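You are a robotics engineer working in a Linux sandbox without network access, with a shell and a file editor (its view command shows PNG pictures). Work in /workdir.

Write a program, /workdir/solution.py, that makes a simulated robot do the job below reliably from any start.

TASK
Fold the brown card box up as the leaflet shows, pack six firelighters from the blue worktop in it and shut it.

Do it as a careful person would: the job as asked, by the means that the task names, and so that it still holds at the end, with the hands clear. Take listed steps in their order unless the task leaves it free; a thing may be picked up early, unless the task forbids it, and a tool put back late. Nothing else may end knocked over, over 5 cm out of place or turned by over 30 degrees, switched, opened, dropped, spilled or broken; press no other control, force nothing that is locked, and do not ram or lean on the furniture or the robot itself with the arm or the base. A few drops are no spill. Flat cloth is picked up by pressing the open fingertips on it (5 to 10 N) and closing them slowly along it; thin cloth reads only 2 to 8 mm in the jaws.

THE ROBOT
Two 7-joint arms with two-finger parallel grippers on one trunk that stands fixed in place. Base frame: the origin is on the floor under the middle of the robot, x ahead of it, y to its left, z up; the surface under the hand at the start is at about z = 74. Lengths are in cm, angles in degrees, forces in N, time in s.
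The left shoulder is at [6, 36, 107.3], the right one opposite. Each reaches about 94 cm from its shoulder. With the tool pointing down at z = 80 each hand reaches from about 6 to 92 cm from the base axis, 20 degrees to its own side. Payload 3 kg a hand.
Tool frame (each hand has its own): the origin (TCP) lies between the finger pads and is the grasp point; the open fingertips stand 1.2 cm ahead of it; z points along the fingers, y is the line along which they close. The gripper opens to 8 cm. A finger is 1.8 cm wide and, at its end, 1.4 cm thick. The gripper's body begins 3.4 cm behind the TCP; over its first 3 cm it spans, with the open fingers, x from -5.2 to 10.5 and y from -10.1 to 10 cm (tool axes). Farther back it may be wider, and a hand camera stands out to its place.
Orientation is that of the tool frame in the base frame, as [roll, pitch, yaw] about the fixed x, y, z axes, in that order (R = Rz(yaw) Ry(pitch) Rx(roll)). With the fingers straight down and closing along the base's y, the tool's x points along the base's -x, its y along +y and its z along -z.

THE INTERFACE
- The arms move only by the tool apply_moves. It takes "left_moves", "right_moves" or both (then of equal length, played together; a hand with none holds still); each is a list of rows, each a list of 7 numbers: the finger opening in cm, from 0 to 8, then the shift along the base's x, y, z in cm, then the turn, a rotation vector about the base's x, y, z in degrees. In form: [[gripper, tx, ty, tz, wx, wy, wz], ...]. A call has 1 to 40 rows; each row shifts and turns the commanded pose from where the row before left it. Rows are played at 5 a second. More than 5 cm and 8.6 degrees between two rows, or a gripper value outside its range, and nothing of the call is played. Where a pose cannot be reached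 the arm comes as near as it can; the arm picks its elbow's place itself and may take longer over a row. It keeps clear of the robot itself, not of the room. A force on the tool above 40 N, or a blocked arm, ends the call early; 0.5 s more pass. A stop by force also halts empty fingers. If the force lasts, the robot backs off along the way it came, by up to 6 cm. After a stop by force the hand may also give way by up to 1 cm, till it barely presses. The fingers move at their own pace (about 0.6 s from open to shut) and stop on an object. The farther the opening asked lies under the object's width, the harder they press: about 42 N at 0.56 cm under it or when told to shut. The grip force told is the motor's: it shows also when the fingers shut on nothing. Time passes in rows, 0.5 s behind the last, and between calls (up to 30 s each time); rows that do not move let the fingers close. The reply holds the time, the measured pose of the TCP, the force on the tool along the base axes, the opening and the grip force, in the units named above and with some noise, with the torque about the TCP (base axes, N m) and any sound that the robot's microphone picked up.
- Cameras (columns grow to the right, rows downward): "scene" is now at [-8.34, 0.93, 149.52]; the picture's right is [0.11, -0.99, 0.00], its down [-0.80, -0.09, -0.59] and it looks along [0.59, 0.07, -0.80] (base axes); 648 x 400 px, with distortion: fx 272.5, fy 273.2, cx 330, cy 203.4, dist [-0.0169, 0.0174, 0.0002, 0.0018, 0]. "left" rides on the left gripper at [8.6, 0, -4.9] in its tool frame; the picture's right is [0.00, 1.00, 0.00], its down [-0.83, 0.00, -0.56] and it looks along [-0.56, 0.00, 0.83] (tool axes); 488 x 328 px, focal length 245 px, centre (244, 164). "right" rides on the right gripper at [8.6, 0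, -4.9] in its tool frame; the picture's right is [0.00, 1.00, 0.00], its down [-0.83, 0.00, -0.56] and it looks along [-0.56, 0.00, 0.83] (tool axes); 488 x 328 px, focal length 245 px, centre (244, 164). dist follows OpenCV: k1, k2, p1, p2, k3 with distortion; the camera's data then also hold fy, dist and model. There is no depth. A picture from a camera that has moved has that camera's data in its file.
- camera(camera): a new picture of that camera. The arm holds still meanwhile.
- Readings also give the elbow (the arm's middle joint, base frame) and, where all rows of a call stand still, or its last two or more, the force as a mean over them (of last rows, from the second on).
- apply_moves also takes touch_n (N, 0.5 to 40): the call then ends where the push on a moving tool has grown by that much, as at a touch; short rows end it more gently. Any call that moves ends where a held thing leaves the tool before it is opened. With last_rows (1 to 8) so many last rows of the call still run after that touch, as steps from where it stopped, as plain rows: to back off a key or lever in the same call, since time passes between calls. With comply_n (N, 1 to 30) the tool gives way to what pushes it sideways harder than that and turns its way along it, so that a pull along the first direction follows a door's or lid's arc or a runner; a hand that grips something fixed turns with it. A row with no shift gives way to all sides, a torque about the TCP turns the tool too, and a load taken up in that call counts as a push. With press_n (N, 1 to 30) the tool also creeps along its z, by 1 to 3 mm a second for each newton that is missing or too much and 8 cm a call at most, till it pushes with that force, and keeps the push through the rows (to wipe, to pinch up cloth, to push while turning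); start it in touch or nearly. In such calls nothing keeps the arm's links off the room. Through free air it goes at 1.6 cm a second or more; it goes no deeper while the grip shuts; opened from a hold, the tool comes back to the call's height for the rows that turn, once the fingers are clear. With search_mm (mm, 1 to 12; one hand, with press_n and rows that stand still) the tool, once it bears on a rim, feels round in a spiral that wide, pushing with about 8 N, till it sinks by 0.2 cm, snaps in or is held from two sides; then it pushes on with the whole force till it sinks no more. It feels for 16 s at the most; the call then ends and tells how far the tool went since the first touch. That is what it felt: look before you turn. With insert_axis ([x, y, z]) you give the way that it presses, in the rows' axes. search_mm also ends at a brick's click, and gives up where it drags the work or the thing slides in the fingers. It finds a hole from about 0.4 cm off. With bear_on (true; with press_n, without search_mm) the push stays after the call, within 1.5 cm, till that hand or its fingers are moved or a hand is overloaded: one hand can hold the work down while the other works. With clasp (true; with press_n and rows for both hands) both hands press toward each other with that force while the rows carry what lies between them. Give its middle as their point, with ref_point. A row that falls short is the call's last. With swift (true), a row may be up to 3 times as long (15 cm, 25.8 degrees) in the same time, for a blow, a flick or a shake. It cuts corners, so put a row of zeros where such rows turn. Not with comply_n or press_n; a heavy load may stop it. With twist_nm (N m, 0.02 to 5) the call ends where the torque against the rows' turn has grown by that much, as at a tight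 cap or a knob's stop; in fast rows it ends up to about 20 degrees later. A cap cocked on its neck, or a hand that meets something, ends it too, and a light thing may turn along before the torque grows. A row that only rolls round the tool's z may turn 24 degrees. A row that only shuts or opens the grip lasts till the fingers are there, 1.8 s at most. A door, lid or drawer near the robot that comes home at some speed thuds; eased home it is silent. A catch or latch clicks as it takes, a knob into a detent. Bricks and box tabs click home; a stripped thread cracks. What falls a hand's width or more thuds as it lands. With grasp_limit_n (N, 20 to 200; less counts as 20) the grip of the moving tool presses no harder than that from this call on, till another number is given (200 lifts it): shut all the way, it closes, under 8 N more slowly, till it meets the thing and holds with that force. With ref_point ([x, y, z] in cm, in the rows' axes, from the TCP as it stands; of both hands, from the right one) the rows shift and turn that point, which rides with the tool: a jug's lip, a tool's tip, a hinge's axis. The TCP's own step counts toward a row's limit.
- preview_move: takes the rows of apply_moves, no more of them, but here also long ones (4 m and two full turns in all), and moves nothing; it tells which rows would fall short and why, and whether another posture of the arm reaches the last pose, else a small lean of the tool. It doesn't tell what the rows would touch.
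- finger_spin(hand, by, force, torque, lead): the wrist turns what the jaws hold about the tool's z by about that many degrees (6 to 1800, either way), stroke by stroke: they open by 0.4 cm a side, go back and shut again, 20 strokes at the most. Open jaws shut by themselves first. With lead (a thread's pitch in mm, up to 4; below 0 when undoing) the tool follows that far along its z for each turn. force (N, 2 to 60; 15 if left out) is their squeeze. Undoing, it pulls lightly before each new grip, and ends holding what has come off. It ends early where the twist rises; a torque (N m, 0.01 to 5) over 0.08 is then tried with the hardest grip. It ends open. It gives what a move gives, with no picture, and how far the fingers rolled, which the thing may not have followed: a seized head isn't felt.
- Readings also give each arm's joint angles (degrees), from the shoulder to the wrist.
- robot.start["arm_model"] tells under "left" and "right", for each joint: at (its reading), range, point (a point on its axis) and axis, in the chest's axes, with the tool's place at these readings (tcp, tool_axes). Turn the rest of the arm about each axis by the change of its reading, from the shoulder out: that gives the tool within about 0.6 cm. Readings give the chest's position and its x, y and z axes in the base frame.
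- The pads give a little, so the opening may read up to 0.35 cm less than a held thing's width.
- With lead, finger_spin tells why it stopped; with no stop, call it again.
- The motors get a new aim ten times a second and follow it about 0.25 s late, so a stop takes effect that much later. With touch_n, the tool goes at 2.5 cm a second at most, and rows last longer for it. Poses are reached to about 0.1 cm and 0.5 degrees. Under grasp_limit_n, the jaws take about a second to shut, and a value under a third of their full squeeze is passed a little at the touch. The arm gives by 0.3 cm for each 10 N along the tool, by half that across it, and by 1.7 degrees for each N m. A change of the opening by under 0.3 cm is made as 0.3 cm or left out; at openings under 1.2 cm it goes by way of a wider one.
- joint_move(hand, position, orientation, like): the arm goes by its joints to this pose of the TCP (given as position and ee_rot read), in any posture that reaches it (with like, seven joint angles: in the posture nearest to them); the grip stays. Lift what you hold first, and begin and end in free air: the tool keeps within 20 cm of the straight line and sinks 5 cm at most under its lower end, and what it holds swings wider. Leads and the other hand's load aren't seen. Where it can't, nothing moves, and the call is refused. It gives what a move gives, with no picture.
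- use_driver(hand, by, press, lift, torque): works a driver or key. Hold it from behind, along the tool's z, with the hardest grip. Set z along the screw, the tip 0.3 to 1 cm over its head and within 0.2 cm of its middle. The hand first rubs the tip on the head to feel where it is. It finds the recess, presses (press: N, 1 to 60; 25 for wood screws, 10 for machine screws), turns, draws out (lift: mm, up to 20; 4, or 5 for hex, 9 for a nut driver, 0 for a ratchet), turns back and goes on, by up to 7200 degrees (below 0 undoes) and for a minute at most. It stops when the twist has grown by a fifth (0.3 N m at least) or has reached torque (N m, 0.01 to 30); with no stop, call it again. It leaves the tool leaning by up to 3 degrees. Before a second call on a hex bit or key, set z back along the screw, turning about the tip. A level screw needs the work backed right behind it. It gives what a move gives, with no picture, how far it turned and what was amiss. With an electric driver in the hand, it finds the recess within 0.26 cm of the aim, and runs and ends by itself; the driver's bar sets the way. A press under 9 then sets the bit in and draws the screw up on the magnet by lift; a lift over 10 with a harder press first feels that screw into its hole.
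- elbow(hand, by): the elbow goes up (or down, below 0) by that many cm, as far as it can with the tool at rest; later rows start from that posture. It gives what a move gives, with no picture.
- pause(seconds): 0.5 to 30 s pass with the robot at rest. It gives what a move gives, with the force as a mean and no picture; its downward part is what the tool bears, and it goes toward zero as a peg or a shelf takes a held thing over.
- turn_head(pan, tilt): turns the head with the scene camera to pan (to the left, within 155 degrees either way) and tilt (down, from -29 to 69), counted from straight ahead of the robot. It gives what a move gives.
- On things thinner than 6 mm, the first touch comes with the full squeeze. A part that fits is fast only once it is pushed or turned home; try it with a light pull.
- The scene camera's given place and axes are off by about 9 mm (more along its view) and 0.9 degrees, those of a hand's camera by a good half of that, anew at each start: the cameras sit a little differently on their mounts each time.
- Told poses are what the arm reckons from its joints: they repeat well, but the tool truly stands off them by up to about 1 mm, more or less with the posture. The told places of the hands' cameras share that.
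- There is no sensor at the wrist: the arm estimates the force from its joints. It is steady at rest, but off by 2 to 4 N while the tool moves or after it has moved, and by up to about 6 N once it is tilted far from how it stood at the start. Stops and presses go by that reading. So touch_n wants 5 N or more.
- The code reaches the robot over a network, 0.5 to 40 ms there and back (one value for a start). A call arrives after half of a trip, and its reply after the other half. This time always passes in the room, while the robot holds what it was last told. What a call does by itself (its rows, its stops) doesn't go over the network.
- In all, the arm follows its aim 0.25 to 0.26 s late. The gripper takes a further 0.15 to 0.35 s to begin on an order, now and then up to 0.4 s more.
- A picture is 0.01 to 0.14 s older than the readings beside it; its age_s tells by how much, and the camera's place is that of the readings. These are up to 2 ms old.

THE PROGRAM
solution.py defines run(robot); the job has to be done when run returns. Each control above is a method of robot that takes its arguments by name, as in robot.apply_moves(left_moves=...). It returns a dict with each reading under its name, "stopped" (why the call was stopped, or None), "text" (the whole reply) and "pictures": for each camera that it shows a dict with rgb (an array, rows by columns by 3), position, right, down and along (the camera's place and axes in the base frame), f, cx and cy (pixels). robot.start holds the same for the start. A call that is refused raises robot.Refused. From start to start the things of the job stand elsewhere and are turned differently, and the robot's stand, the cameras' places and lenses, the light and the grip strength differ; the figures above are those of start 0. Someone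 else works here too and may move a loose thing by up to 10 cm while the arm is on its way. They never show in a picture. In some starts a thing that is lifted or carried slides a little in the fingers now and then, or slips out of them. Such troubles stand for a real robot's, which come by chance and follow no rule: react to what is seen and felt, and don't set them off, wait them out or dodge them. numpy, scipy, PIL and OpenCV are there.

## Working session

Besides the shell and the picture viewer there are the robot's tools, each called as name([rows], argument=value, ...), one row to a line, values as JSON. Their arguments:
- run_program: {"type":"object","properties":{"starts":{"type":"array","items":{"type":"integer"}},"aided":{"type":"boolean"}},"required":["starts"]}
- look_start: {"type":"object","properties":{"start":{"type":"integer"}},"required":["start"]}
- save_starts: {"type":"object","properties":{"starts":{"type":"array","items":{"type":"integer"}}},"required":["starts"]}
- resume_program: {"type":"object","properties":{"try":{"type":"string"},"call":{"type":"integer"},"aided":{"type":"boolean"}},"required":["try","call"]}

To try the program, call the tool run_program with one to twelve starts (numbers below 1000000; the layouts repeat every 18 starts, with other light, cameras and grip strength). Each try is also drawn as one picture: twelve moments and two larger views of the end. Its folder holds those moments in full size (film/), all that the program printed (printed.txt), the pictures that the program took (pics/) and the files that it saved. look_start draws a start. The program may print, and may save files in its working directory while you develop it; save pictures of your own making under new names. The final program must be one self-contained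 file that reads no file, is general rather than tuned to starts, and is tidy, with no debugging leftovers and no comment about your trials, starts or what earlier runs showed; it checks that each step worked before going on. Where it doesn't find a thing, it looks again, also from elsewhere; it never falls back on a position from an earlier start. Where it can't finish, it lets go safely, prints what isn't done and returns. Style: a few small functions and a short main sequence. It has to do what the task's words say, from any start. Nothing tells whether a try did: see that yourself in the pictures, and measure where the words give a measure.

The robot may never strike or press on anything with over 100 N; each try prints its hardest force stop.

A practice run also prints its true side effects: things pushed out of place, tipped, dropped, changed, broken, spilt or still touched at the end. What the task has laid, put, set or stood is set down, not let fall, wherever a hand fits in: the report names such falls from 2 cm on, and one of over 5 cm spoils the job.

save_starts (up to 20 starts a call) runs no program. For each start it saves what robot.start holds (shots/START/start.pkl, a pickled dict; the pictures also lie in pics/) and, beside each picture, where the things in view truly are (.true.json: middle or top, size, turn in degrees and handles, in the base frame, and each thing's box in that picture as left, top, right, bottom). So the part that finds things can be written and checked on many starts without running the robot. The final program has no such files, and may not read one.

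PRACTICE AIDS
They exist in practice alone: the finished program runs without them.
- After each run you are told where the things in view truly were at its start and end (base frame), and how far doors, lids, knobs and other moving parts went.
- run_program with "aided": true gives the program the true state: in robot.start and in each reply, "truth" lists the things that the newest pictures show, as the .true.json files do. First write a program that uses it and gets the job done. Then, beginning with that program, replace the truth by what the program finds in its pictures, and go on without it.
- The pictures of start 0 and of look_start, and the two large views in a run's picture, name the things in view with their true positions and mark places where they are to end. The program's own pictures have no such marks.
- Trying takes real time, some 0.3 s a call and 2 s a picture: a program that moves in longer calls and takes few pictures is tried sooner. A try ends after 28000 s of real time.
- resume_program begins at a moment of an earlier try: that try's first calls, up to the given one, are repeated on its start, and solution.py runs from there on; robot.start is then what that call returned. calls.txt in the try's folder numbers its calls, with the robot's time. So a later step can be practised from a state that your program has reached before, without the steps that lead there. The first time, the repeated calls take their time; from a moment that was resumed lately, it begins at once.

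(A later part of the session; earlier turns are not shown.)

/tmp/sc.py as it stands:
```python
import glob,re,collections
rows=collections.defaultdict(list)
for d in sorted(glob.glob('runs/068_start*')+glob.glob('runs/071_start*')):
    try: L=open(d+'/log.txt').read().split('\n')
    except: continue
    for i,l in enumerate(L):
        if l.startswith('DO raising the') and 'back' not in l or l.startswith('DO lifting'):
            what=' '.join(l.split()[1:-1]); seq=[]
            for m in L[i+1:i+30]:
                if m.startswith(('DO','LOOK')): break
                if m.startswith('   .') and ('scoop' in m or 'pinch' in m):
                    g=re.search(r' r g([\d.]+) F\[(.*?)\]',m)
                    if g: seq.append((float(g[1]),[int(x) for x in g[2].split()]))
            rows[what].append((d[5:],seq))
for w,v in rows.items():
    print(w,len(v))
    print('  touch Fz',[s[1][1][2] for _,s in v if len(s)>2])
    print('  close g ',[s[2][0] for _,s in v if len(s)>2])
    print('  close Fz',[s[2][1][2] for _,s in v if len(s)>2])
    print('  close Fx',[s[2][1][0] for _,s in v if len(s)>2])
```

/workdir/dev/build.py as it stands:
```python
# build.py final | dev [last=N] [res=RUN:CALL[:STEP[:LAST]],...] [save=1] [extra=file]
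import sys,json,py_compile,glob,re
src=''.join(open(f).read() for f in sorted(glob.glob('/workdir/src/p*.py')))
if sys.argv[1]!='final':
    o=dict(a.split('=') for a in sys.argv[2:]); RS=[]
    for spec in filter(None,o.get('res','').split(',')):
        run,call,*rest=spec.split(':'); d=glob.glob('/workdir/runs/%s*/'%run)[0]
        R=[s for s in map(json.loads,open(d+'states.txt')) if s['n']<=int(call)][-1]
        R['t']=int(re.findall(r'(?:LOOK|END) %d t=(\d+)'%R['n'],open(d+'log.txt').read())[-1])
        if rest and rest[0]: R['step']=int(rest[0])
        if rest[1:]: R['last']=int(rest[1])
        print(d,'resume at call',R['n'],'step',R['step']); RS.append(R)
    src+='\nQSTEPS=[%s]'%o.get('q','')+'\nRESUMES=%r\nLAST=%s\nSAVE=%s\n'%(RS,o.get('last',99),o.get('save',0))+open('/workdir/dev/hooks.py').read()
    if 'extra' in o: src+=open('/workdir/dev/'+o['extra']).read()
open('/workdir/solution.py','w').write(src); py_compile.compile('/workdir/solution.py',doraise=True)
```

run_program(starts=[111,114,37,41,44,45,48,49], aided=true)

```text
start 111: the program ran to its end; ended at 1657 s after 837 calls; force stops 0; side effects: none; picture: runs/076_start111/film.png
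truly, at the start (base frame, cm): brown card box middle [49.4, -4.7, 74.1], turned 70.0 degrees; firelighter middle [49.4, 20.2, 75.3], turned -69.0 degrees; brown card box inside top [49.2, -4.6, 74.3], turned 70.0 degrees; firelighter middle [66.7, 19.2, 75.3], turned 3.0 degrees; firelighter middle [67.5, -15.4, 75.3], turned 150.0 degrees; firelighter middle [40.8, -25.5, 75.3], turned 81.0 degrees; firelighter middle [38.8, -34.0, 75.3], turned 102.0 degrees; firelighter middle [60.4, 31.1, 75.3], turned -47.0 degrees; brown card box left front ear middle [54.3, -18.3, 74.1], turned to 0.0 degrees (shut 90.0, open 0.0); brown card box inner wall middle [62.2, -9.3, 74.1], turned to 0.0 degrees (shut 90.0, open 0.0); brown card box wall top middle [60.1, -8.6, 74.1], turned to -0.0 degrees (shut 90.0, open 0.0); brown card box left side middle [45.6, -15.2, 74.1], turned to 0.0 degrees (shut 90.0, open 0.0); brown card box front wall middle [58.0, -7.8, 74.1], turned to -0.0 degrees (shut 90.0, open 0.0); brown card box right side middle [53.1, 5.8, 74.1], turned to 0.0 degrees (shut 90.0, open 0.0); brown card box right back ear middle [44.6, 8.8, 74.1], turned to 0.0 degrees (shut 90.0, open 0.0); brown card box right front ear middle [61.8, 2.6, 74.1], turned to -0.0 degrees (shut 90.0, open 0.0)
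truly, at the end (base frame, cm): brown card box inside top [45.0, 6.3, 74.3], turned -179.0 degrees; brown card box wall top middle [44.9, 13.4, 78.1], turned to 84.7 degrees (shut 90.0, open 0.0); brown card box front wall middle [44.9, 13.7, 76.1], turned to 89.2 degrees (shut 90.0, open 0.0); brown card box inner wall middle [44.9, 13.0, 76.2], turned to 94.2 degrees (shut 90.0, open 0.0); brown card box lid flap middle [44.9, 12.6, 76.5], turned to 87.0 degrees (shut 90.0, open 0.0); brown card box left side middle [54.1, 6.6, 76.1], turned to 89.5 degrees (shut 90.0, open 0.0); brown card box lid middle [45.0, 5.9, 78.0], turned to 92.4 degrees (shut 90.0, open 0.0); brown card box right lid wing middle [36.4, 6.0, 76.6], turned to 94.1 degrees (shut 90.0, open 0.0); brown card box right side middle [35.8, 6.4, 76.1], turned to 88.9 degrees (shut 90.0, open 0.0)
truly, parts that move: brown card box left front ear turns from 90 (shut) to 0 (open) degrees: 0 at the start, -29.7 to 140.6 on the way, 89.5 at the end; brown card box inner wall turns from 90 (shut) to 0 (open) degrees: 0 at the start, 0 to 108.6 on the way, 94.2 at the end; brown card box wall top turns from 90 (shut) to 0 (open) degrees: -0 at the start, -0.1 to 97.6 on the way, 84.7 at the end; brown card box left side turns from 90 (shut) to 0 (open) degrees: 0 at the start, 0 to 148.7 on the way, 89.5 at the end; brown card box front wall turns from 90 (shut) to 0 (open) degrees: -0 at the start, -0.1 to 90.9 on the way, 89.2 at the end; brown card box right side turns from 90 (shut) to 0 (open) degrees: 0 at the start, 0 to 150.3 on the way, 88.9 at the end; brown card box right back ear turns from 90 (shut) to 0 (open) degrees: 0 at the start, -36.6 to 138.6 on the way, 89.3 at the end; brown card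 box right front ear turns from 90 (shut) to 0 (open) degrees: -0 at the start, -36 to 141 on the way, 89.5 at the end
The box is folded, packed and shut.

start 114: the program ran to its end; ended at 1618 s after 829 calls; force stops 0; side effects: none; picture: runs/076_start114/film.png
truly, at the start (base frame, cm): brown card box middle [53.0, -2.3, 74.1], turned -71.0 degrees; firelighter middle [63.0, 18.0, 75.3], turned 10.0 degrees; brown card box inside top [53.1, -2.2, 74.3], turned -71.0 degrees; firelighter middle [50.6, 16.1, 75.3], turned -88.0 degrees; firelighter middle [63.6, 24.9, 75.3], turned -76.0 degrees; firelighter middle [75.6, -21.0, 75.3], turned 178.0 degrees; firelighter middle [50.5, -23.9, 75.3], turned 73.0 degrees; firelighter middle [44.3, -31.2, 75.3], turned 84.0 degrees; brown card box left back ear middle [57.8, 11.2, 74.1], turned to 0.0 degrees (shut 90.0, open 0.0); brown card box left lid wing middle [66.5, 13.3, 74.1], turned to 0.0 degrees (shut 90.0, open 0.0); brown card box left side middle [49.3, 8.2, 74.1], turned to 0.0 degrees (shut 90.0, open 0.0); brown card box right side middle [56.7, -12.8, 74.1], turned to 0.0 degrees (shut 90.0, open 0.0); brown card box back wall middle [61.6, 0.7, 74.1], turned to -0.0 degrees (shut 90.0, open 0.0); brown card box left front ear middle [40.6, 5.1, 74.1], turned to 0.0 degrees (shut 90.0, open 0.0); brown card box right front ear middle [48.0, -15.8, 74.1], turned to 0.0 degrees (shut 90.0, open 0.0); brown card box lid middle [69.7, 3.6, 74.1], turned to 0.0 degrees (shut 90.0, open 0.0)
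truly, at the end (base frame, cm): brown card box inside top [49.0, 6.0, 74.3], turned -180.0 degrees; brown card box wall top middle [49.0, 13.0, 78.1], turned to 88.7 degrees (shut 90.0, open 0.0); brown card box front wall middle [49.0, 13.3, 76.1], turned to 89.2 degrees (shut 90.0, open 0.0); brown card box inner wall middle [49.0, 12.6, 76.2], turned to 90.2 degrees (shut 90.0, open 0.0); brown card box lid flap middle [49.0, 12.2, 76.4], turned to 85.7 degrees (shut 90.0, open 0.0); brown card box lid middle [49.0, 5.4, 78.0], turned to 93.6 degrees (shut 90.0, open 0.0); brown card box left side middle [58.2, 6.2, 76.1], turned to 89.0 degrees (shut 90.0, open 0.0); brown card box right side middle [39.8, 6.1, 76.1], turned to 89.0 degrees (shut 90.0, open 0.0)
truly, parts that move: brown card box left back ear turns from 90 (shut) to 0 (open) degrees: 0 at the start, -30.9 to 138.8 on the way, 89.2 at the end; brown card box left lid wing turns from 90 (shut) to 0 (open) degrees: 0 at the start, 0 to 157.8 on the way, 90.3 at the end; brown card box left side turns from 90 (shut) to 0 (open) degrees: 0 at the start, 0 to 148.9 on the way, 89 at the end; brown card box right side turns from 90 (shut) to 0 (open) degrees: 0 at the start, 0 to 148.2 on the way, 89 at the end; brown card box back wall turns from 90 (shut) to 0 (open) degrees: -0 at the start, -0.9 to 90.6 on the way, 86.8 at the end; brown card box left front ear turns from 90 (shut) to 0 (open) degrees: 0 at the start, -30.2 to 140.5 on the way, 89.5 at the end; brown card box right front ear turns from 90 (shut) to 0 (open) degrees: 0 at the start, -27.9 to 141.2 on the way, 89.5 at the end; brown card box lid turns from 90 (shut) to 0 (open) degrees: 0 at the start, -0.6 to 93.6 on the way, 93.6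 at the end
The box is folded, packed and shut.

start 37: the program ran to its end; ended at 1636 s after 831 calls; force stops 0; side effects: none; picture: runs/076_start37/film.png
truly, at the start (base frame, cm): brown card box middle [46.3, -0.4, 74.1], turned -125.0 degrees; firelighter middle [37.2, 35.0, 75.3], turned -6.0 degrees; brown card box inside top [46.5, -0.5, 74.3], turned -125.0 degrees; firelighter middle [37.4, 24.2, 75.3], turned -78.0 degrees; firelighter middle [58.5, -30.3, 75.3], turned 84.0 degrees; firelighter middle [50.2, -28.5, 75.3], turned 168.0 degrees; firelighter middle [32.3, -26.0, 75.3], turned 84.0 degrees; firelighter middle [45.2, 28.1, 75.3], turned 3.0 degrees; brown card box right lid wing middle [55.3, -19.0, 74.1], turned to 0.0 degrees (shut 90.0, open 0.0); brown card box right back ear middle [47.4, -14.6, 74.1], turned to 0.0 degrees (shut 90.0, open 0.0); brown card box right side middle [40.0, -9.5, 74.1], turned to 0.0 degrees (shut 90.0, open 0.0); brown card box lid middle [60.9, -10.5, 74.1], turned to 0.0 degrees (shut 90.0, open 0.0); brown card box back wall middle [53.8, -5.6, 74.1], turned to -0.0 degrees (shut 90.0, open 0.0); brown card box lid flap middle [67.6, -15.1, 74.1], turned to 0.0 degrees (shut 90.0, open 0.0); brown card box left front ear middle [45.0, 14.0, 74.1], turned to 0.0 degrees (shut 90.0, open 0.0); brown card box right front ear middle [32.4, -4.2, 74.1], turned to 0.0 degrees (shut 90.0, open 0.0)
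truly, at the end (base frame, cm): brown card box inside top [45.1, 6.1, 74.3], turned -180.0 degrees; brown card box wall top middle [45.1, 13.1, 78.1], turned to 85.5 degrees (shut 90.0, open 0.0); brown card box front wall middle [45.1, 13.5, 76.1], turned to 89.2 degrees (shut 90.0, open 0.0); brown card box lid flap middle [45.1, 12.3, 76.7], turned to 87.5 degrees (shut 90.0, open 0.0); brown card box inner wall middle [45.1, 12.7, 76.2], turned to 93.4 degrees (shut 90.0, open 0.0); brown card box lid middle [45.1, 5.6, 78.1], turned to 91.8 degrees (shut 90.0, open 0.0); brown card box left side middle [54.2, 6.3, 76.1], turned to 90.7 degrees (shut 90.0, open 0.0); brown card box right lid wing middle [36.5, 5.8, 76.7], turned to 94.3 degrees (shut 90.0, open 0.0)
truly, parts that move: brown card box right lid wing turns from 90 (shut) to 0 (open) degrees: 0 at the start, 0 to 158.8 on the way, 94.3 at the end; brown card box right back ear turns from 90 (shut) to 0 (open) degrees: 0 at the start, -26.2 to 139.5 on the way, 89.2 at the end; brown card box right side turns from 90 (shut) to 0 (open) degrees: 0 at the start, 0 to 147.1 on the way, 88.8 at the end; brown card box lid turns from 90 (shut) to 0 (open) degrees: 0 at the start, -0.8 to 91.8 on the way, 91.8 at the end; brown card box back wall turns from 90 (shut) to 0 (open) degrees: -0 at the start, -0.5 to 90.6 on the way, 87.4 at the end; brown card box lid flap turns from 90 (shut) to 0 (open) degrees: 0 at the start, 0 to 118.2 on the way, 87.5 at the end; brown card box left front ear turns from 90 (shut) to 0 (open) degrees: 0 at the start, -30.6 to 139.4 on the way, 89.5 at the end; brown card box right front ear turns from 90 (shut) to 0 (open) degrees: 0 at the start, -25.7 to 140.8 on the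 way, 89.5 at the end
The box is folded, packed and shut.

start 41: the program ran to its end; ended at 1707 s after 880 calls; force stops 0; side effects: none; picture: runs/076_start41/film.png
truly, at the start (base frame, cm): brown card box middle [49.6, 12.4, 74.1], turned -109.0 degrees; firelighter middle [54.6, 40.4, 75.3], turned -25.0 degrees; brown card box inside top [49.7, 12.3, 74.3], turned -109.0 degrees; firelighter middle [43.0, -6.9, 75.3], turned 58.0 degrees; firelighter middle [63.8, 30.2, 75.3], turned 50.0 degrees; firelighter middle [42.1, 31.7, 75.3], turned -68.0 degrees; firelighter middle [58.3, -9.6, 75.3], turned 127.0 degrees; firelighter middle [49.3, -25.4, 75.3], turned 105.0 degrees; brown card box right lid wing middle [63.3, -3.1, 74.1], turned to 0.0 degrees (shut 90.0, open 0.0); brown card box right back ear middle [54.5, -1.0, 74.1], turned to 0.0 degrees (shut 90.0, open 0.0); brown card box right side middle [45.9, 1.9, 74.1], turned to 0.0 degrees (shut 90.0, open 0.0); brown card box lid middle [66.3, 6.6, 74.1], turned to 0.0 degrees (shut 90.0, open 0.0); brown card box back wall middle [58.2, 9.4, 74.1], turned to -0.0 degrees (shut 90.0, open 0.0); brown card box lid flap middle [74.0, 4.0, 74.1], turned to 0.0 degrees (shut 90.0, open 0.0); brown card box left side middle [53.2, 22.9, 74.1], turned to 0.0 degrees (shut 90.0, open 0.0); brown card box left front ear middle [44.5, 25.9, 74.1], turned to 0.0 degrees (shut 90.0, open 0.0)
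truly, at the end (base frame, cm): brown card box inside top [45.0, 6.1, 74.3], turned -180.0 degrees; brown card box wall top middle [45.0, 13.1, 78.1], turned to 85.4 degrees (shut 90.0, open 0.0); brown card box front wall middle [45.0, 13.4, 76.1], turned to 89.2 degrees (shut 90.0, open 0.0); brown card box inner wall middle [45.0, 12.7, 76.2], turned to 93.5 degrees (shut 90.0, open 0.0); brown card box lid flap middle [45.0, 12.3, 76.5], turned to 86.0 degrees (shut 90.0, open 0.0); brown card box left side middle [54.2, 6.3, 76.1], turned to 89.8 degrees (shut 90.0, open 0.0); brown card box lid middle [45.0, 5.5, 78.0], turned to 93.3 degrees (shut 90.0, open 0.0)
truly, parts that move: brown card box right lid wing turns from 90 (shut) to 0 (open) degrees: 0 at the start, 0 to 158.3 on the way, 93.6 at the end; brown card box right back ear turns from 90 (shut) to 0 (open) degrees: 0 at the start, -31.3 to 140.4 on the way, 89.3 at the end; brown card box right side turns from 90 (shut) to 0 (open) degrees: 0 at the start, 0 to 148.9 on the way, 89 at the end; brown card box lid turns from 90 (shut) to 0 (open) degrees: 0 at the start, -0.6 to 93.3 on the way, 93.3 at the end; brown card box back wall turns from 90 (shut) to 0 (open) degrees: -0 at the start, -0.4 to 90.6 on the way, 86.8 at the end; brown card box lid flap turns from 90 (shut) to 0 (open) degrees: 0 at the start, 0 to 117.4 on the way, 86 at the end; brown card box left side turns from 90 (shut) to 0 (open) degrees: 0 at the start, 0 to 148.6 on the way, 89.8 at the end; brown card box left front ear turns from 90 (shut) to 0 (open) degrees: 0 at the start, -29.1 to 140.5 on the way, 89.5 at the end
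raising the left side: stopped in row 8 (right hand): the held thing left the tool; the commanded pose is now the measured one
The box is folded, packed and shut.

start 44: the program ran to its end; ended at 1645 s after 836 calls; force stops 1, the hardest at 40 N; side effects: none; picture: runs/076_start44/film.png
truly, at the start (base frame, cm): brown card box middle [47.5, -12.0, 74.1], turned -86.0 degrees; firelighter middle [51.2, -34.1, 75.3], turned 177.0 degrees; brown card box inside top [47.7, -12.0, 74.3], turned -86.0 degrees; firelighter middle [43.8, -31.4, 75.3], turned 69.0 degrees; firelighter middle [38.1, 9.4, 75.3], turned -52.0 degrees; firelighter middle [55.9, 7.3, 75.3], turned -18.0 degrees; firelighter middle [38.0, -41.0, 75.3], turned 79.0 degrees; firelighter middle [37.2, 20.0, 75.3], turned -52.0 degrees; brown card box left lid wing middle [64.7, -0.5, 74.1], turned to 0.0 degrees (shut 90.0, open 0.0); brown card box left back ear middle [55.7, -0.2, 74.1], turned to 0.0 degrees (shut 90.0, open 0.0); leaflet middle [89.0, -8.5, 87.3], turned -89.0 degrees; brown card box lid flap middle [73.3, -10.1, 74.1], turned to 0.0 degrees (shut 90.0, open 0.0); brown card box lid middle [65.2, -10.7, 74.1], turned to 0.0 degrees (shut 90.0, open 0.0); brown card box left side middle [46.7, -0.9, 74.1], turned to 0.0 degrees (shut 90.0, open 0.0); brown card box back wall middle [56.6, -11.3, 74.1], turned to -0.0 degrees (shut 90.0, open 0.0); brown card box right side middle [48.3, -23.1, 74.1], turned to 0.0 degrees (shut 90.0, open 0.0)
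truly, at the end (base frame, cm): brown card box inside top [45.0, 5.8, 74.3], turned -180.0 degrees; brown card box wall top middle [45.0, 12.9, 78.1], turned to 86.5 degrees (shut 90.0, open 0.0); brown card box front wall middle [45.0, 13.2, 76.1], turned to 89.2 degrees (shut 90.0, open 0.0); brown card box inner wall middle [45.0, 12.5, 76.2], turned to 92.4 degrees (shut 90.0, open 0.0); brown card box lid flap middle [45.0, 12.1, 76.5], turned to 86.5 degrees (shut 90.0, open 0.0); brown card box left side middle [54.2, 6.1, 76.1], turned to 90.5 degrees (shut 90.0, open 0.0); brown card box lid middle [45.0, 5.3, 78.0], turned to 92.8 degrees (shut 90.0, open 0.0)
truly, parts that move: brown card box left lid wing turns from 90 (shut) to 0 (open) degrees: 0 at the start, 0 to 157 on the way, 90.4 at the end; brown card box left back ear turns from 90 (shut) to 0 (open) degrees: 0 at the start, -31.8 to 139.9 on the way, 89.3 at the end; brown card box lid flap turns from 90 (shut) to 0 (open) degrees: 0 at the start, 0 to 118 on the way, 86.5 at the end; brown card box lid turns from 90 (shut) to 0 (open) degrees: 0 at the start, -0.6 to 92.8 on the way, 92.8 at the end; brown card box left side turns from 90 (shut) to 0 (open) degrees: 0 at the start, 0 to 149.1 on the way, 90.5 at the end; brown card box back wall turns from 90 (shut) to 0 (open) degrees: -0 at the start, -0.4 to 90.6 on the way, 87.2 at the end; brown card box right side turns from 90 (shut) to 0 (open) degrees: 0 at the start, 0 to 147.2 on the way, 88.9 at the end; brown card box right back ear turns from 90 (shut) to 0 (open) degrees: 0 at the start, -26.5 to 141.3 on the way, 89.2 at the end
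The box is folded, packed and shut.

start 45: the program ran to its end; ended at 1689 s after 856 calls; force stops 0; side effects: none; picture: runs/076_start45/film.png
truly, at the start (base frame, cm): brown card box middle [48.0, -7.9, 74.1], turned -91.0 degrees; firelighter middle [53.5, 17.8, 75.3], turned -3.0 degrees; brown card box inside top [48.2, -7.9, 74.3], turned -91.0 degrees; firelighter middle [34.3, 18.5, 75.3], turned -32.0 degrees; firelighter middle [42.8, 11.0, 75.3], turned -101.0 degrees; firelighter middle [34.5, -40.5, 75.3], turned 128.0 degrees; firelighter middle [45.5, -29.5, 75.3], turned 167.0 degrees; firelighter middle [35.5, -32.3, 75.3], turned 89.0 degrees; brown card box right side middle [47.8, -19.0, 74.1], turned to 0.0 degrees (shut 90.0, open 0.0); brown card box right front ear middle [38.5, -18.8, 74.1], turned to 0.0 degrees (shut 90.0, open 0.0); brown card box right back ear middle [56.8, -19.2, 74.1], turned to 0.0 degrees (shut 90.0, open 0.0); brown card box left back ear middle [57.3, 3.0, 74.1], turned to 0.0 degrees (shut 90.0, open 0.0); brown card box left lid wing middle [66.2, 1.8, 74.1], turned to 0.0 degrees (shut 90.0, open 0.0); brown card box left side middle [48.3, 3.2, 74.1], turned to 0.0 degrees (shut 90.0, open 0.0); brown card box right lid wing middle [65.8, -18.5, 74.1], turned to 0.0 degrees (shut 90.0, open 0.0); brown card box front wall middle [38.9, -7.7, 74.1], turned to -0.0 degrees (shut 90.0, open 0.0)
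truly, at the end (base frame, cm): brown card box inside top [44.8, 5.9, 74.3], turned 179.0 degrees; brown card box wall top middle [45.0, 12.9, 78.1], turned to 86.1 degrees (shut 90.0, open 0.0); brown card box front wall middle [45.0, 13.2, 76.1], turned to 89.2 degrees (shut 90.0, open 0.0); brown card box lid flap middle [44.9, 12.1, 76.7], turned to 88.3 degrees (shut 90.0, open 0.0); brown card box inner wall middle [44.9, 12.5, 76.2], turned to 92.8 degrees (shut 90.0, open 0.0); brown card box lid middle [44.8, 5.4, 78.1], turned to 91.1 degrees (shut 90.0, open 0.0); brown card box left side middle [54.0, 5.9, 76.1], turned to 89.1 degrees (shut 90.0, open 0.0); brown card box right lid wing middle [36.2, 5.8, 76.7], turned to 92.9 degrees (shut 90.0, open 0.0)
truly, parts that move: brown card box right side turns from 90 (shut) to 0 (open) degrees: 0 at the start, -0.1 to 148.3 on the way, 88.8 at the end; brown card box right front ear turns from 90 (shut) to 0 (open) degrees: 0 at the start, -28.2 to 139.4 on the way, 89.5 at the end; brown card box right back ear turns from 90 (shut) to 0 (open) degrees: 0 at the start, -28.9 to 138.3 on the way, 89.3 at the end; brown card box left back ear turns from 90 (shut) to 0 (open) degrees: 0 at the start, -28.6 to 139.9 on the way, 89.3 at the end; brown card box left lid wing turns from 90 (shut) to 0 (open) degrees: 0 at the start, 0 to 156.4 on the way, 89.9 at the end; brown card box left side turns from 90 (shut) to 0 (open) degrees: 0 at the start, 0 to 148.2 on the way, 89.1 at the end; brown card box right lid wing turns from 90 (shut) to 0 (open) degrees: 0 at the start, 0 to 156.4 on the way, 92.9 at the end; brown card box front wall turns from 90 (shut) to 0 (open) degrees: -0 at the start, -0.1 to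 90.6 on the way, 89.2 at the end
raising the right side: stopped in row 2 (right hand): the held thing left the tool; the commanded pose is now the measured one
The box is folded, packed and shut.

start 48: the program ran to its end; ended at 1629 s after 832 calls; force stops 0; side effects: none; picture: runs/076_start48/film.png
truly, at the start (base frame, cm): brown card box middle [56.1, 3.7, 74.1], turned -109.0 degrees; firelighter middle [76.4, 19.9, 75.3], turned -30.0 degrees; brown card box inside top [56.2, 3.6, 74.3], turned -109.0 degrees; firelighter middle [67.0, -23.7, 75.3], turned 161.0 degrees; firelighter middle [64.9, -34.0, 75.3], turned 84.0 degrees; firelighter middle [45.6, -17.1, 75.3], turned 83.0 degrees; firelighter middle [43.8, 26.2, 75.3], turned -71.0 degrees; firelighter middle [52.4, 36.0, 75.3], turned -20.0 degrees; brown card box left side middle [59.7, 14.2, 74.1], turned to 0.0 degrees (shut 90.0, open 0.0); brown card box left back ear middle [68.3, 11.1, 74.1], turned to 0.0 degrees (shut 90.0, open 0.0); brown card box left front ear middle [51.0, 17.2, 74.1], turned to 0.0 degrees (shut 90.0, open 0.0); brown card box left lid wing middle [76.4, 7.3, 74.1], turned to 0.0 degrees (shut 90.0, open 0.0); brown card box right back ear middle [61.0, -9.8, 74.1], turned to 0.0 degrees (shut 90.0, open 0.0); brown card box front wall middle [47.5, 6.6, 74.1], turned to -0.0 degrees (shut 90.0, open 0.0); brown card box back wall middle [64.7, 0.7, 74.1], turned to -0.0 degrees (shut 90.0, open 0.0); brown card box right side middle [52.4, -6.9, 74.1], turned to 0.0 degrees (shut 90.0, open 0.0)
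truly, at the end (base frame, cm): brown card box inside top [49.1, 6.1, 74.3], turned 180.0 degrees; brown card box wall top middle [49.1, 13.1, 78.1], turned to 86.6 degrees (shut 90.0, open 0.0); brown card box front wall middle [49.1, 13.4, 76.1], turned to 89.2 degrees (shut 90.0, open 0.0); brown card box inner wall middle [49.1, 12.7, 76.2], turned to 92.4 degrees (shut 90.0, open 0.0); brown card box lid flap middle [49.1, 12.3, 76.6], turned to 86.1 degrees (shut 90.0, open 0.0); brown card box lid middle [49.1, 5.5, 78.1], turned to 93.1 degrees (shut 90.0, open 0.0); brown card box left side middle [58.3, 6.2, 76.1], turned to 89.4 degrees (shut 90.0, open 0.0); brown card box right lid wing middle [40.5, 5.8, 76.6], turned to 95.3 degrees (shut 90.0, open 0.0); brown card box right side middle [39.9, 6.3, 76.1], turned to 89.1 degrees (shut 90.0, open 0.0)
truly, parts that move: brown card box left side turns from 90 (shut) to 0 (open) degrees: 0 at the start, 0 to 148.9 on the way, 89.4 at the end; brown card box left back ear turns from 90 (shut) to 0 (open) degrees: 0 at the start, -31 to 140.1 on the way, 89.2 at the end; brown card box left front ear turns from 90 (shut) to 0 (open) degrees: 0 at the start, -30.3 to 140 on the way, 89.5 at the end; brown card box left lid wing turns from 90 (shut) to 0 (open) degrees: 0 at the start, 0 to 155.5 on the way, 89.9 at the end; brown card box right back ear turns from 90 (shut) to 0 (open) degrees: 0 at the start, -35.1 to 140.1 on the way, 89.2 at the end; brown card box front wall turns from 90 (shut) to 0 (open) degrees: -0 at the start, -0.5 to 90.7 on the way, 89.2 at the end; brown card box back wall turns from 90 (shut) to 0 (open) degrees: -0 at the start, -0.2 to 90.6 on the way, 86.7 at the end; brown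 card box right side turns from 90 (shut) to 0 (open) degrees: 0 at the start, 0 to 149.9 on the way, 89.1 at the end
The box is folded, packed and shut.

start 49: the program ran to its end; ended at 1698 s after 870 calls; force stops 0; side effects: none; picture: runs/076_start49/film.png
truly, at the start (base frame, cm): brown card box middle [41.6, 8.0, 74.1], turned -96.0 degrees; firelighter middle [34.0, -10.1, 75.3], turned 65.0 degrees; brown card box inside top [41.8, 8.0, 74.3], turned -96.0 degrees; firelighter middle [61.6, 24.0, 75.3], turned -18.0 degrees; firelighter middle [35.3, 27.9, 75.3], turned -60.0 degrees; firelighter middle [37.1, -27.0, 75.3], turned 135.0 degrees; firelighter middle [46.3, 28.0, 75.3], turned -89.0 degrees; firelighter middle [51.1, -19.0, 75.3], turned -165.0 degrees; brown card box right lid wing middle [58.5, -3.9, 74.1], turned to 0.0 degrees (shut 90.0, open 0.0); brown card box right back ear middle [49.5, -3.9, 74.1], turned to 0.0 degrees (shut 90.0, open 0.0); brown card box right side middle [40.5, -3.0, 74.1], turned to 0.0 degrees (shut 90.0, open 0.0); brown card box lid middle [59.3, 6.3, 74.1], turned to 0.0 degrees (shut 90.0, open 0.0); brown card box back wall middle [50.7, 7.1, 74.1], turned to -0.0 degrees (shut 90.0, open 0.0); brown card box lid flap middle [67.4, 5.4, 74.1], turned to 0.0 degrees (shut 90.0, open 0.0); brown card box left back ear middle [51.8, 18.2, 74.1], turned to 0.0 degrees (shut 90.0, open 0.0); brown card box left lid wing middle [60.6, 16.3, 74.1], turned to 0.0 degrees (shut 90.0, open 0.0)
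truly, at the end (base frame, cm): brown card box inside top [45.0, 6.1, 74.3], turned 180.0 degrees; brown card box wall top middle [45.0, 13.1, 78.1], turned to 80.0 degrees (shut 90.0, open 0.0); brown card box front wall middle [45.0, 13.4, 76.1], turned to 89.3 degrees (shut 90.0, open 0.0); brown card box inner wall middle [45.0, 12.7, 76.3], turned to 98.8 degrees (shut 90.0, open 0.0); brown card box lid flap middle [45.0, 12.3, 76.7], turned to 87.4 degrees (shut 90.0, open 0.0); brown card box lid middle [45.0, 5.6, 78.1], turned to 91.8 degrees (shut 90.0, open 0.0); brown card box left side middle [54.1, 6.2, 76.1], turned to 90.4 degrees (shut 90.0, open 0.0); brown card box right lid wing middle [36.4, 5.9, 76.7], turned to 94.2 degrees (shut 90.0, open 0.0); brown card box right side middle [35.8, 6.3, 76.1], turned to 88.8 degrees (shut 90.0, open 0.0)
truly, parts that move: brown card box right lid wing turns from 90 (shut) to 0 (open) degrees: 0 at the start, 0 to 158.5 on the way, 94.2 at the end; brown card box right back ear turns from 90 (shut) to 0 (open) degrees: 0 at the start, -26.5 to 138 on the way, 89.2 at the end; brown card box right side turns from 90 (shut) to 0 (open) degrees: 0 at the start, 0 to 147.2 on the way, 88.8 at the end; brown card box lid turns from 90 (shut) to 0 (open) degrees: 0 at the start, -0.6 to 91.8 on the way, 91.8 at the end; brown card box back wall turns from 90 (shut) to 0 (open) degrees: -0 at the start, -0.2 to 90.6 on the way, 87.3 at the end; brown card box lid flap turns from 90 (shut) to 0 (open) degrees: 0 at the start, 0 to 117.6 on the way, 87.4 at the end; brown card box left back ear turns from 90 (shut) to 0 (open) degrees: 0 at the start, -42.6 to 140 on the way, 89.3 at the end; brown card box left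 lid wing turns from 90 (shut) to 0 (open) degrees: 0 at the start, 0 to 159.2 on the way, 89.6 at the end
locking the front wall: the fingers missed their hold
The box is folded, packed and shut.
```

```bash
cd /workdir; python3 dev/build.py final; cp -r src src_076; sed -i "s/glob.glob('runs\/068_start\*')+glob.glob('runs\/071_start\*')/glob.glob('runs\/076_start*')/" /tmp/sc.py; python3 /tmp/sc.py | grep -v Fx; for s in "41 left.side" "45 right.side"; do set -- $s; grep -m1 -A17 "DO raising the $2" runs/076_start$1/log.txt | grep -v POSTURE | sed 's/  */ /g' | cut -c1-110; done; grep "TEXT.*40 N" runs/076*/log.txt | cut -c1-120
```

```text
raising the left side 9
  touch Fz [1, -6, 0, 2, -1, -2, 1, 0, 1]
  close g  [2.81, 2.8, 2.9, 2.51, 0.56, 2.78, 2.74, 2.86, 2.68]
  close Fz [12, 7, 13, 13, 13, 9, 12, 12, 12]
raising the right side 9
  touch Fz [0, -3, 1, 0, 0, 1, 1, 2, 2]
  close g  [2.59, 2.66, 2.82, 2.67, 2.83, 2.39, 2.75, 3.01, 2.78]
  close Fz [10, 6, 11, 12, 13, 7, 12, 12, 13]
lifting the front wall 8
  touch Fz [0, -1, 1, 2, -1, 1, 3, 3]
  close g  [2.77, 3.02, 2.94, 2.71, 2.78, 2.88, 2.88, 2.7]
  close Fz [12, 7, 12, 12, 11, 13, 10, 14]
raising the left wing 8
  touch Fz [0, -4, 1, -1, 0, 1, 1, 2]
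  close g  [2.42, 2.52, 2.5, 2.38, 2.53, 2.32, 2.53, 2.52]
  close Fz [12, 10, 13, 12, 12, 11, 11, 12]
raising the flap 8
  touch Fz [1, -3, 1, -1, 0, 1, 3, 2]
  close g  [2.44, 2.41, 2.46, 2.48, 2.53, 2.5, 2.51, 2.46]
  close Fz [12, 8, 14, 11, 12, 13, 12, 12]
raising the right wing 8
  touch Fz [0, -2, 0, -1, 0, 2, 0, 2]
  close g  [2.4, 2.38, 2.43, 2.41, 2.53, 2.44, 2.5, 2.36]
  close Fz [12, 8, 12, 11, 12, 13, 10, 14]
DO raising the left side 147
 . 150 scoop:744 r g6.01 F[ 0 -1 2] [40.5 0.2 74.2 89. ] 
 . 151 scoop:745 r g6.01 F[ 0 -2 2] [40.5 0.2 74.2 89. ] 
 . 152 scoop:746 r g2.51 F[-4 -2 13] [41.3 0.4 74.1 89. ] Ls:7
 . 153 scoop:750 r g0.66 F[ 0 -2 0] [42.2 0.2 75. 89. ] Ls:22
 . 154 pinch:238 r g0.66 F[ 0 -2 0] [42.2 0.2 75. 89. ] 
 TEXT 155 ['curl:760', 'act:1309'] stopped in row 8 (right hand): the held thing left the tool; the commanded 
 . 155 curl:760 r g0.00 F[ 0 -1 1] [43.5 0.4 74.2 90. ] Ls:9
PRINT 155 raising the left side: stopped in row 8 (right hand): the held thing left the tool; the commanded po
 . 156 let_go:260 l g7.99 F[0 0 2] r g0.00 F[-1 -2 0] [43.5 0.4 74.2 90. ] 
DO raising the right side 194
 . 197 scoop:744 r g5.98 F[0 2 1] [ 35.4 -0.2 74.2 270. ] 
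 . 198 scoop:745 r g5.98 F[0 2 1] [ 35.4 -0.2 74.2 270. ] 
 TEXT 199 ['scoop:746', 'curl:759'] stopped in row 2 (right hand): the held thing left the tool; the commanded
 . 199 scoop:746 r g2.39 F[-2 0 7] [ 36.2 -0.2 74.1 269. ] Rs:12
PRINT 199 raising the right side: stopped in row 2 (right hand): the held thing left the tool; the commanded p
 . 200 let_go:260 l g8.00 F[ 1 1 -2] r g4.60 F[ 1 2 -1] [ 36.3 -0.2 74.2 269. ] Rs:0
LOOK 206 t=392 [ 36.3 -0.2 -91. ] err [-0.01 -0.01 -0.03] Ls:69/69 Rw:12/0
DO moving the box 206
 . 209 steer:690 r g4.00 F[1 0 3] [ 36.3 -0.2 74.2 269. ] 
 . 210 pinch:238 r g0.23 F[1 0 3] [ 36.3 -0.2 74.2 269. ] 
 . 211 steer:692 r g0.23 F[ 2 -1 2] [ 35.4 0.1 74.2 270. ] 
 . 212 steer:693 r g3.04 F[ 2 -1 2] [ 35.4 0.1 74.2 270. ] 
runs/076_start44/log.txt:  TEXT 159 ['curl:764', 'act:1309'] stopped in row 1 (right hand): the force on the tool passed
```

```bash
cd /workdir; awk '/^DO locking/{f=1} /^STEP 5/{f=0} f' runs/076_start49/log.txt | grep -v POSTURE | sed 's/  */ /g; s/\] \[[^]]*\]/]/' | cut -c1-130
```

```text
DO locking the front wall 431
 . 434 hold_down:728 l g0.00 F[2 0 0] 
 . 435 press:244 l g0.00 F[1 1 7] 
 . 436 press:247 l g0.00 F[-2 7 20] 
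 . 438 push_strip:914 r g3.60 F[ 1 -1 2] 
 . 439 push_strip:916 r g3.58 F[-1 0 4] Rfe:85 inner:73 top:12 front:63
 . 440 push_strip:916 r g3.58 F[-2 -1 9] Rfe:91 top:16 inner:80 front:91
 . 441 push_strip:916 r g3.60 F[-2 2 9] top:20 inner:103
 HANDLOOK 442 {'front': 91}
 . 443 roll_over:934 r g2.36 F[2 0 5] Rfe:89 top:18 inner:117 front:88
 . 444 roll_over:935 l g0.00 F[2 2 0] 
 . 445 roll_over:935 l g0.00 F[ 2 -1 1] 
 . 446 squeeze:894 r g2.04 F[-2 -1 7] top:16 inner:122
 . 447 squeeze:894 r g1.70 F[ 1 -1 7] inner:127 front:90
 . 448 roll_over:937 l g0.00 F[ 1 -1 1] r g1.66 F[ 0 -1 7] 
 . 449 squeeze:894 r g2.20 F[-4 0 13] top:19
 . 450 squeeze:894 r g2.86 F[ 0 -1 3] top:14
 . 451 squeeze:894 r g2.52 F[0 0 1] inner:131 top:17
 . 452 squeeze:894 r g2.32 F[0 0 0] top:22
 . 453 squeeze:894 r g2.14 F[ 0 -1 0] Rs:87 inner:130 top:26
 . 454 pinch:238 r g1.78 F[ 0 -1 0] top:34
PRINT 454 locking the front wall: the fingers missed their hold
 . 455 let_go:260 l g0.00 F[1 0 1] r g3.98 F[ 0 -1 -1] Rfe:85 inner:77 top:15 front:52 Lfe:85
 JOINT 457 right
LOOK 462 t=917 [40.8 6.4 -0.6] err [ 0.07 0.08 -0.59] front:52/52 top:24/15 inner:44/77 Ls:91/87 Lfe:82/85 Lbe:82/82 Rs:89/87 Rfe:
DO locking the front wall 462
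 . 465 hold_down:728 l g0.00 F[0 1 2] 
 . 466 press:244 l g0.00 F[-1 3 5] 
 . 467 press:247 l g0.00 F[-5 7 18] 
 . 469 push_strip:914 r g3.62 F[1 0 0] 
 . 470 push_strip:916 r g3.62 F[-1 -1 1] inner:87 front:56
 . 471 push_strip:916 r g3.62 F[-2 0 3] Rfe:87 inner:96 top:18 front:72
 . 472 push_strip:916 r g3.62 F[-1 -2 6] inner:104 front:74
 HANDLOOK 473 {'front': 72}
 . 474 roll_over:934 r g2.40 F[ 0 -1 6] Rfe:89 top:21 inner:114 front:84 Rs:89
 . 475 roll_over:935 l g0.00 F[0 0 1] 
 . 476 roll_over:935 l g0.00 F[2 2 1] 
 . 477 squeeze:894 r g1.96 F[-1 -2 5] inner:120 front:87
 . 478 squeeze:894 r g1.54 F[ 2 -2 5] inner:127 front:89
 . 479 roll_over:937 l g0.00 F[2 2 1] r g1.54 F[ 2 -1 6] 
 . 480 squeeze:894 r g2.12 F[-1 -1 5] top:24
 . 481 squeeze:894 r g2.82 F[-3 0 4] inner:124 top:22
 TEXT 482 ['squeeze:894', 'lock_front:948'] stopped in row 2 (right hand): the held thing left the tool; the commanded pose is now
 . 482 squeeze:894 r g2.18 F[0 0 1] inner:133
 . 483 squeeze:894 r g2.18 F[0 0 1] 
 . 484 squeeze:894 r g1.82 F[0 1 2] front:91 top:30
 . 485 squeeze:894 r g1.58 F[0 1 2] inner:130 top:36
 . 486 pinch:238 r g0.92 F[0 1 2] inner:124 top:54
 . 488 lock_front:952 l g0.00 F[1 3 0] Lfe:90 inner:122 top:58
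 . 489 press:244 l g0.00 F[0 4 6] 
 . 490 press:247 l g0.00 F[-2 6 21] 
 . 491 lock_front:957 r g1.22 F[ 0 -1 2] inner:108 top:70
 . 492 lock_front:957 r g0.92 F[-1 -2 2] top:72
 TEXT 493 ['lock_front:957', 'act:1309'] heard: click, click
 . 493 lock_front:957 r g1.04 F[0 0 2] inner:99 top:80
 . 494 lock_front:960 r g3.04 F[0 0 1] 
 . 495 lock_front:961 l g0.00 F[ 0 7 20] r g3.04 F[ 0 -1 1] 
 . 496 lock_front:962 l g0.00 F[ 1 1 -2] 
 . 497 lock_front:963 r g3.04 F[0 0 0] 
LOOK 503 t=995 [40.9 6.2 -0.8] err [0.13 0.05 0.19] front:89/89 top:87/80 inner:90/99 Ls:91/90 Lfe:87/90 Lbe:82/82 Rs:89/89 Rfe:87
END 503 t=995 [40.9 6.2 -0.8] err [0.13 0.05 0.19] front:89/89 top:89/80 inner:90/99 Ls:91/90 Lfe:90/90 Lbe:82/82 Rs:89/89 Rfe:90/
```

```bash
cd /workdir; awk '/^DO lifting/{f=1} /^DO locking/{f=0} f' runs/076_start49/log.txt | grep -v POSTURE | sed 's/  */ /g' | cut -c1-125; for d in runs/07[16]_start*; do echo -n "$(basename $d) "; awk '/^DO breaking/{f=1} /^DO standing/{f=0} f' $d/log.txt | grep "pinch\|LOOK" | sed 's/.*pinch:[0-9]* r \(g[0-9.]*\).*/\1/; s/LOOK.*\(top:[^ ]*\) \(inner:[^ ]*\).*/\1 \2/' | tr '\n' ' '; awk '/^DO lifting/{f=1} /^DO breaking/{f=0} f' $d/log.txt | grep "pinch\|LOOK" | tail -3| sed 's/.*pinch:[0-9]* r \(g[0-9.]*\).*/flat \1/; /pinch/d; s/LOOK.*\(err[^]]*]\) \(front:[^ ]*\).*\(inner:[^ ]*\).*/\1 \2 \3/' | tr '\n' ' '; echo; done
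```

```text
DO lifting the front wall 368
 . 371 scoop:744 r g6.00 F[1 0 1] [37.8 7.1 74.2 0. ] 
 . 372 scoop:745 r g6.00 F[2 1 3] [37.8 7.1 74.2 0. ] 
 . 373 scoop:746 r g2.70 F[-2 2 14] [39.3 6.5 74.2 -3. ] inner:8
 . 374 scoop:750 r g0.86 F[2 0 1] [39.2 6.3 74.2 -3. ] inner:20 top:14 front:8
 . 375 pinch:238 r g0.32 F[4 0 8] [38.4 6.6 74.2 -2. ] inner:47 top:16 front:0
 . 377 lift_front:844 l g4.60 F[-1 3 0] [38.2 6.7 74.2 -2. ] inner:53 top:13
 . 378 pinch:238 l g0.28 F[-5 0 -1] [38.1 7. 74.2 -1. ] 
 . 379 lift_front:846 l g0.28 F[-6 1 5] [38.2 7. 74.1 -1. ] 
 . 380 lift_front:852 r g0.22 F[ 0 1 -1] [38.5 6.9 74.4 0. ] top:16 front:32
 . 381 lift_front:853 l g0.28 F[-1 1 5] r g0.22 F[ 0 2 -2] [38.5 7. 74.5 0. ] Lfe:84
 . 382 lift_front:854 r g0.24 F[4 3 0] [38.3 7. 74.3 -1. ] inner:51 top:14 front:22 Lfe:82
 . 383 lift_front:855 r g3.04 F[-1 1 0] [38.6 7. 74.2 0. ] inner:33 top:8
 . 384 lift_front:856 r g3.04 F[0 1 1] [38.5 7.1 74.2 0. ] inner:29 top:6 front:15
 . 385 lift_front:857 l g4.50 F[ 0 1 -1] [38.6 7.1 74.2 0. ] 
 . 386 lift_front:858 l g4.50 F[ 2 2 -1] [38.6 7.1 74.2 0. ] 
 JOINT 388 right
LOOK 393 t=780 [38.6 7.2 0. ] err [-0.01 0.06 0.02] front:15/15 top:0/6 inner:35/29 Ls:92/89 Lfe:82/82 Lbe:82/82 Rs:89/87 Rfe
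DO breaking the wall's top 393
 . 396 break_top:871 r g3.18 F[0 0 1] [38.6 7.1 74.2 0. ] 
 . 397 break_top:872 r g3.18 F[1 0 2] [40.2 7. 74.2 0. ] inner:25 top:4 front:12
 . 398 pinch:238 r g0.28 F[1 1 4] [39.7 7.1 74.2 0. ] inner:45 top:11 front:9
 . 399 break_top:871 r g3.18 F[1 0 1] [39.7 7. 74.2 0. ] inner:29 top:5 front:12
 . 400 break_top:872 r g3.18 F[0 0 3] [39.7 7. 74.2 0. ] 
 . 401 pinch:238 r g0.28 F[ 0 -1 4] [39.7 7.1 74.2 0. ] inner:44 top:11 front:10
 . 402 break_top:876 r g0.28 F[0 2 8] [39. 7.1 74.2 0. ] inner:83 top:19 front:15
 . 403 break_top:878 l g8.00 F[ 0 4 -1] r g0.28 F[0 1 7] [39. 7.1 74.2 0. ] 
 . 404 break_top:879 r g0.28 F[ 1 -1 3] [39.4 7. 74.2 0. ] inner:69 top:11 front:10
 . 405 break_top:880 r g2.98 F[2 0 1] [39.4 7. 74.2 0. ] inner:48 top:6 front:12
 . 406 break_top:881 r g2.98 F[ 1 0 -2] [39.5 7. 74.2 0. ] front:14
 JOINT 408 right
LOOK 413 t=821 [39.5 7.1 -0.2] err [ 0.05 0.06 -0.18] front:10/14 top:31/6 inner:24/48 Ls:92/89 Lfe:82/82 Lbe:82/82 Rs:89/87 
DO standing the front wall up 413
 . 416 hold_down:728 l g0.00 F[0 1 0] [39.5 7. 74.2 0. ] 
 . 417 press:244 l g0.00 F[-2 2 5] [39.5 6.9 74.2 0. ] 
 . 418 press:247 l g0.00 F[-6 6 20] [39.6 6.8 74.2 0. ] 
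 . 420 push_strip:914 r g3.58 F[-1 -1 4] [39.6 6.8 74.2 0. ] inner:52 front:10
 . 421 push_strip:916 r g3.56 F[-4 -2 5] [39.8 6.7 74.2 0. ] Rfe:88 top:12 inner:62 front:82 Rs:85
 . 422 stand_front:922 l g0.00 F[-2 4 18] r g3.56 F[-4 -1 5] [39.8 6.7 74.2 0. ] 
 . 423 stand_front:923 r g3.60 F[ 2 -1 -1] [39.8 6.7 74.2 0. ] inner:48 Rfe:83 top:7 front:46
 . 424 stand_front:924 r g3.60 F[ 1 1 -1] [39.8 6.7 74.2 0. ] 
LOOK 431 t=861 [39.7 6.9 -0.2] err [ 0.13 0.05 -0.2 ] front:44/46 top:31/7 inner:25/48 Ls:91/86 Lfe:82/82 Lbe:82/82 Rs:89/85 
071_start1234   POSTURE 422 pinch:227 right [-74 -37 140 140  -8   3  -8] [32.  7. 77.] g0.38 top:42/46 inner:25/23 flat g0.23 err [-0.03  0.05 -0.49] front:22/22 inner:31/31 
071_start36   POSTURE 396 pinch:227 right [-62 -36 137 145  -1   3  -7] [26.  7. 77.] g0.36 top:43/41 inner:23/25 flat g0.23 err [-0.1  -0.05  0.39] front:31/26 inner:25/32 
071_start38 g0.38 top:32/48 inner:26/8 flat g0.30 err [-0.1   0.07 -0.08] front:36/32 inner:33/7 
071_start39   POSTURE 393 pinch:227 right [-72 -37 139 140  -8   2  -8] [32.  7. 77.] g0.43 top:40/46 inner:24/20 flat g0.22 err [ 0.04 -0.03  0.42] front:26/26 inner:30/28 
071_start40   POSTURE 378 pinch:227 right [-73 -37 139 142  -8   1  -8] [31.  7. 77.] g0.42 top:37/49 inner:26/14 flat g0.23 err [ 0.   -0.15  0.2 ] front:25/26 inner:33/29 
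071_start42 g0.41 top:43/46 inner:26/23 flat g0.24 err [-0.17  0.03  0.39] front:23/25 inner:35/30 
071_start43   POSTURE 420 pinch:227 right [-72 -37 139 141  -8   3  -8] [32.  7. 77.] g0.41 top:48/45 inner:18/22 flat g0.22 err [-0.01 -0.02  0.32] front:25/26 inner:31/28 
071_start46   POSTURE 391 pinch:227 right [-72 -37 140 141  -7   2  -8] [31.  7. 77.] g0.31 top:37/40 inner:25/23 flat g0.23 err [-0.17 -0.03  0.72] front:24/26 inner:35/29 
071_start47 g0.40 top:43/44 inner:19/19 flat g0.24 err [-0.1  -0.1  -0.37] front:23/23 inner:33/24 
071_start50001   POSTURE 405 pinch:227 right [-62 -37 137 144  -1   4  -8] [26.  7. 77.] g0.39 top:42/39 inner:15/20 flat g0.27 err [-0.14 -0.06  0.03] front:29/24 inner:24/26 
071_start55   POSTURE 426 pinch:227 right [-62 -37 137 143  -2   4  -7] [26.  7. 77.] g0.38 top:42/37 inner:15/23 flat g0.24 err [-0.26  0.22  0.11] front:30/23 inner:21/30 
071_start77   POSTURE 397 pinch:227 right [-73 -38 140 140  -7   3  -8] [31.  7. 77.] g0.42 top:41/49 inner:25/18 flat g0.24 err [-0.01  0.09 -0.28] front:23/23 inner:33/29 
076_start111   POSTURE 398 pinch:238 right [-74 -38 140 140  -9   2  -8] [32.  7. 77.] g0.38 top:35/39 inner:24/23 flat g0.26 err [0.05 0.18 0.28] front:20/20 inner:35/29 
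076_start114 g0.31 top:36/41 inner:25/23 flat g0.25 err [-0.21  0.04 -0.25] front:20/20 inner:36/30 
076_start37   POSTURE 394 pinch:238 right [-62 -37 137 144  -1   4  -7] [26.  7. 77.] g0.40 top:44/36 inner:13/24 flat g0.26 err [-0.2   0.02 -0.24] front:28/22 inner:23/31 
076_start41   POSTURE 441 pinch:238 right [-73 -37 140 141  -6   2 -10] [31.  7. 76.] g0.30   POSTURE 444 pinch:238 right [-73 -38 140 141  -6   1  -9] [31.  7. 76.] g0.49 top:47/32 inner:15/30 flat g0.40 err [-0.2  -0.13  0.65] front:19/19 inner:34/30 
076_start44   POSTURE 394 pinch:238 right [-62 -37 137 144  -1   3  -8] [26.  7. 77.] g0.37 top:51/38 inner:9/23 flat g0.23 err [-0.09 -0.13  0.4 ] front:30/24 inner:23/29 
076_start45   POSTURE 420 pinch:238 right [-62 -37 137 144  -1   4  -7] [26.  7. 77.] g0.38 top:45/38 inner:15/24 flat g0.24 err [-0.18 -0.06 -0.24] front:32/23 inner:19/31 
076_start48 g0.62 top:36/41 inner:26/22 flat g0.50 err [-0.04 -0.07  0.27] front:23/23 inner:30/29 
076_start49   POSTURE 398 pinch:238 right [-65 -37 138 143  -2   3  -8] [27.  7. 77.] g0.28   POSTURE 401 pinch:238 right [-65 -38 139 143  -2   3  -8] [27.  7. 76.] g0.28 top:31/6 inner:24/48 flat g0.32 err [-0.01  0.06  0.02] front:15/15 inner:35/29 
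```

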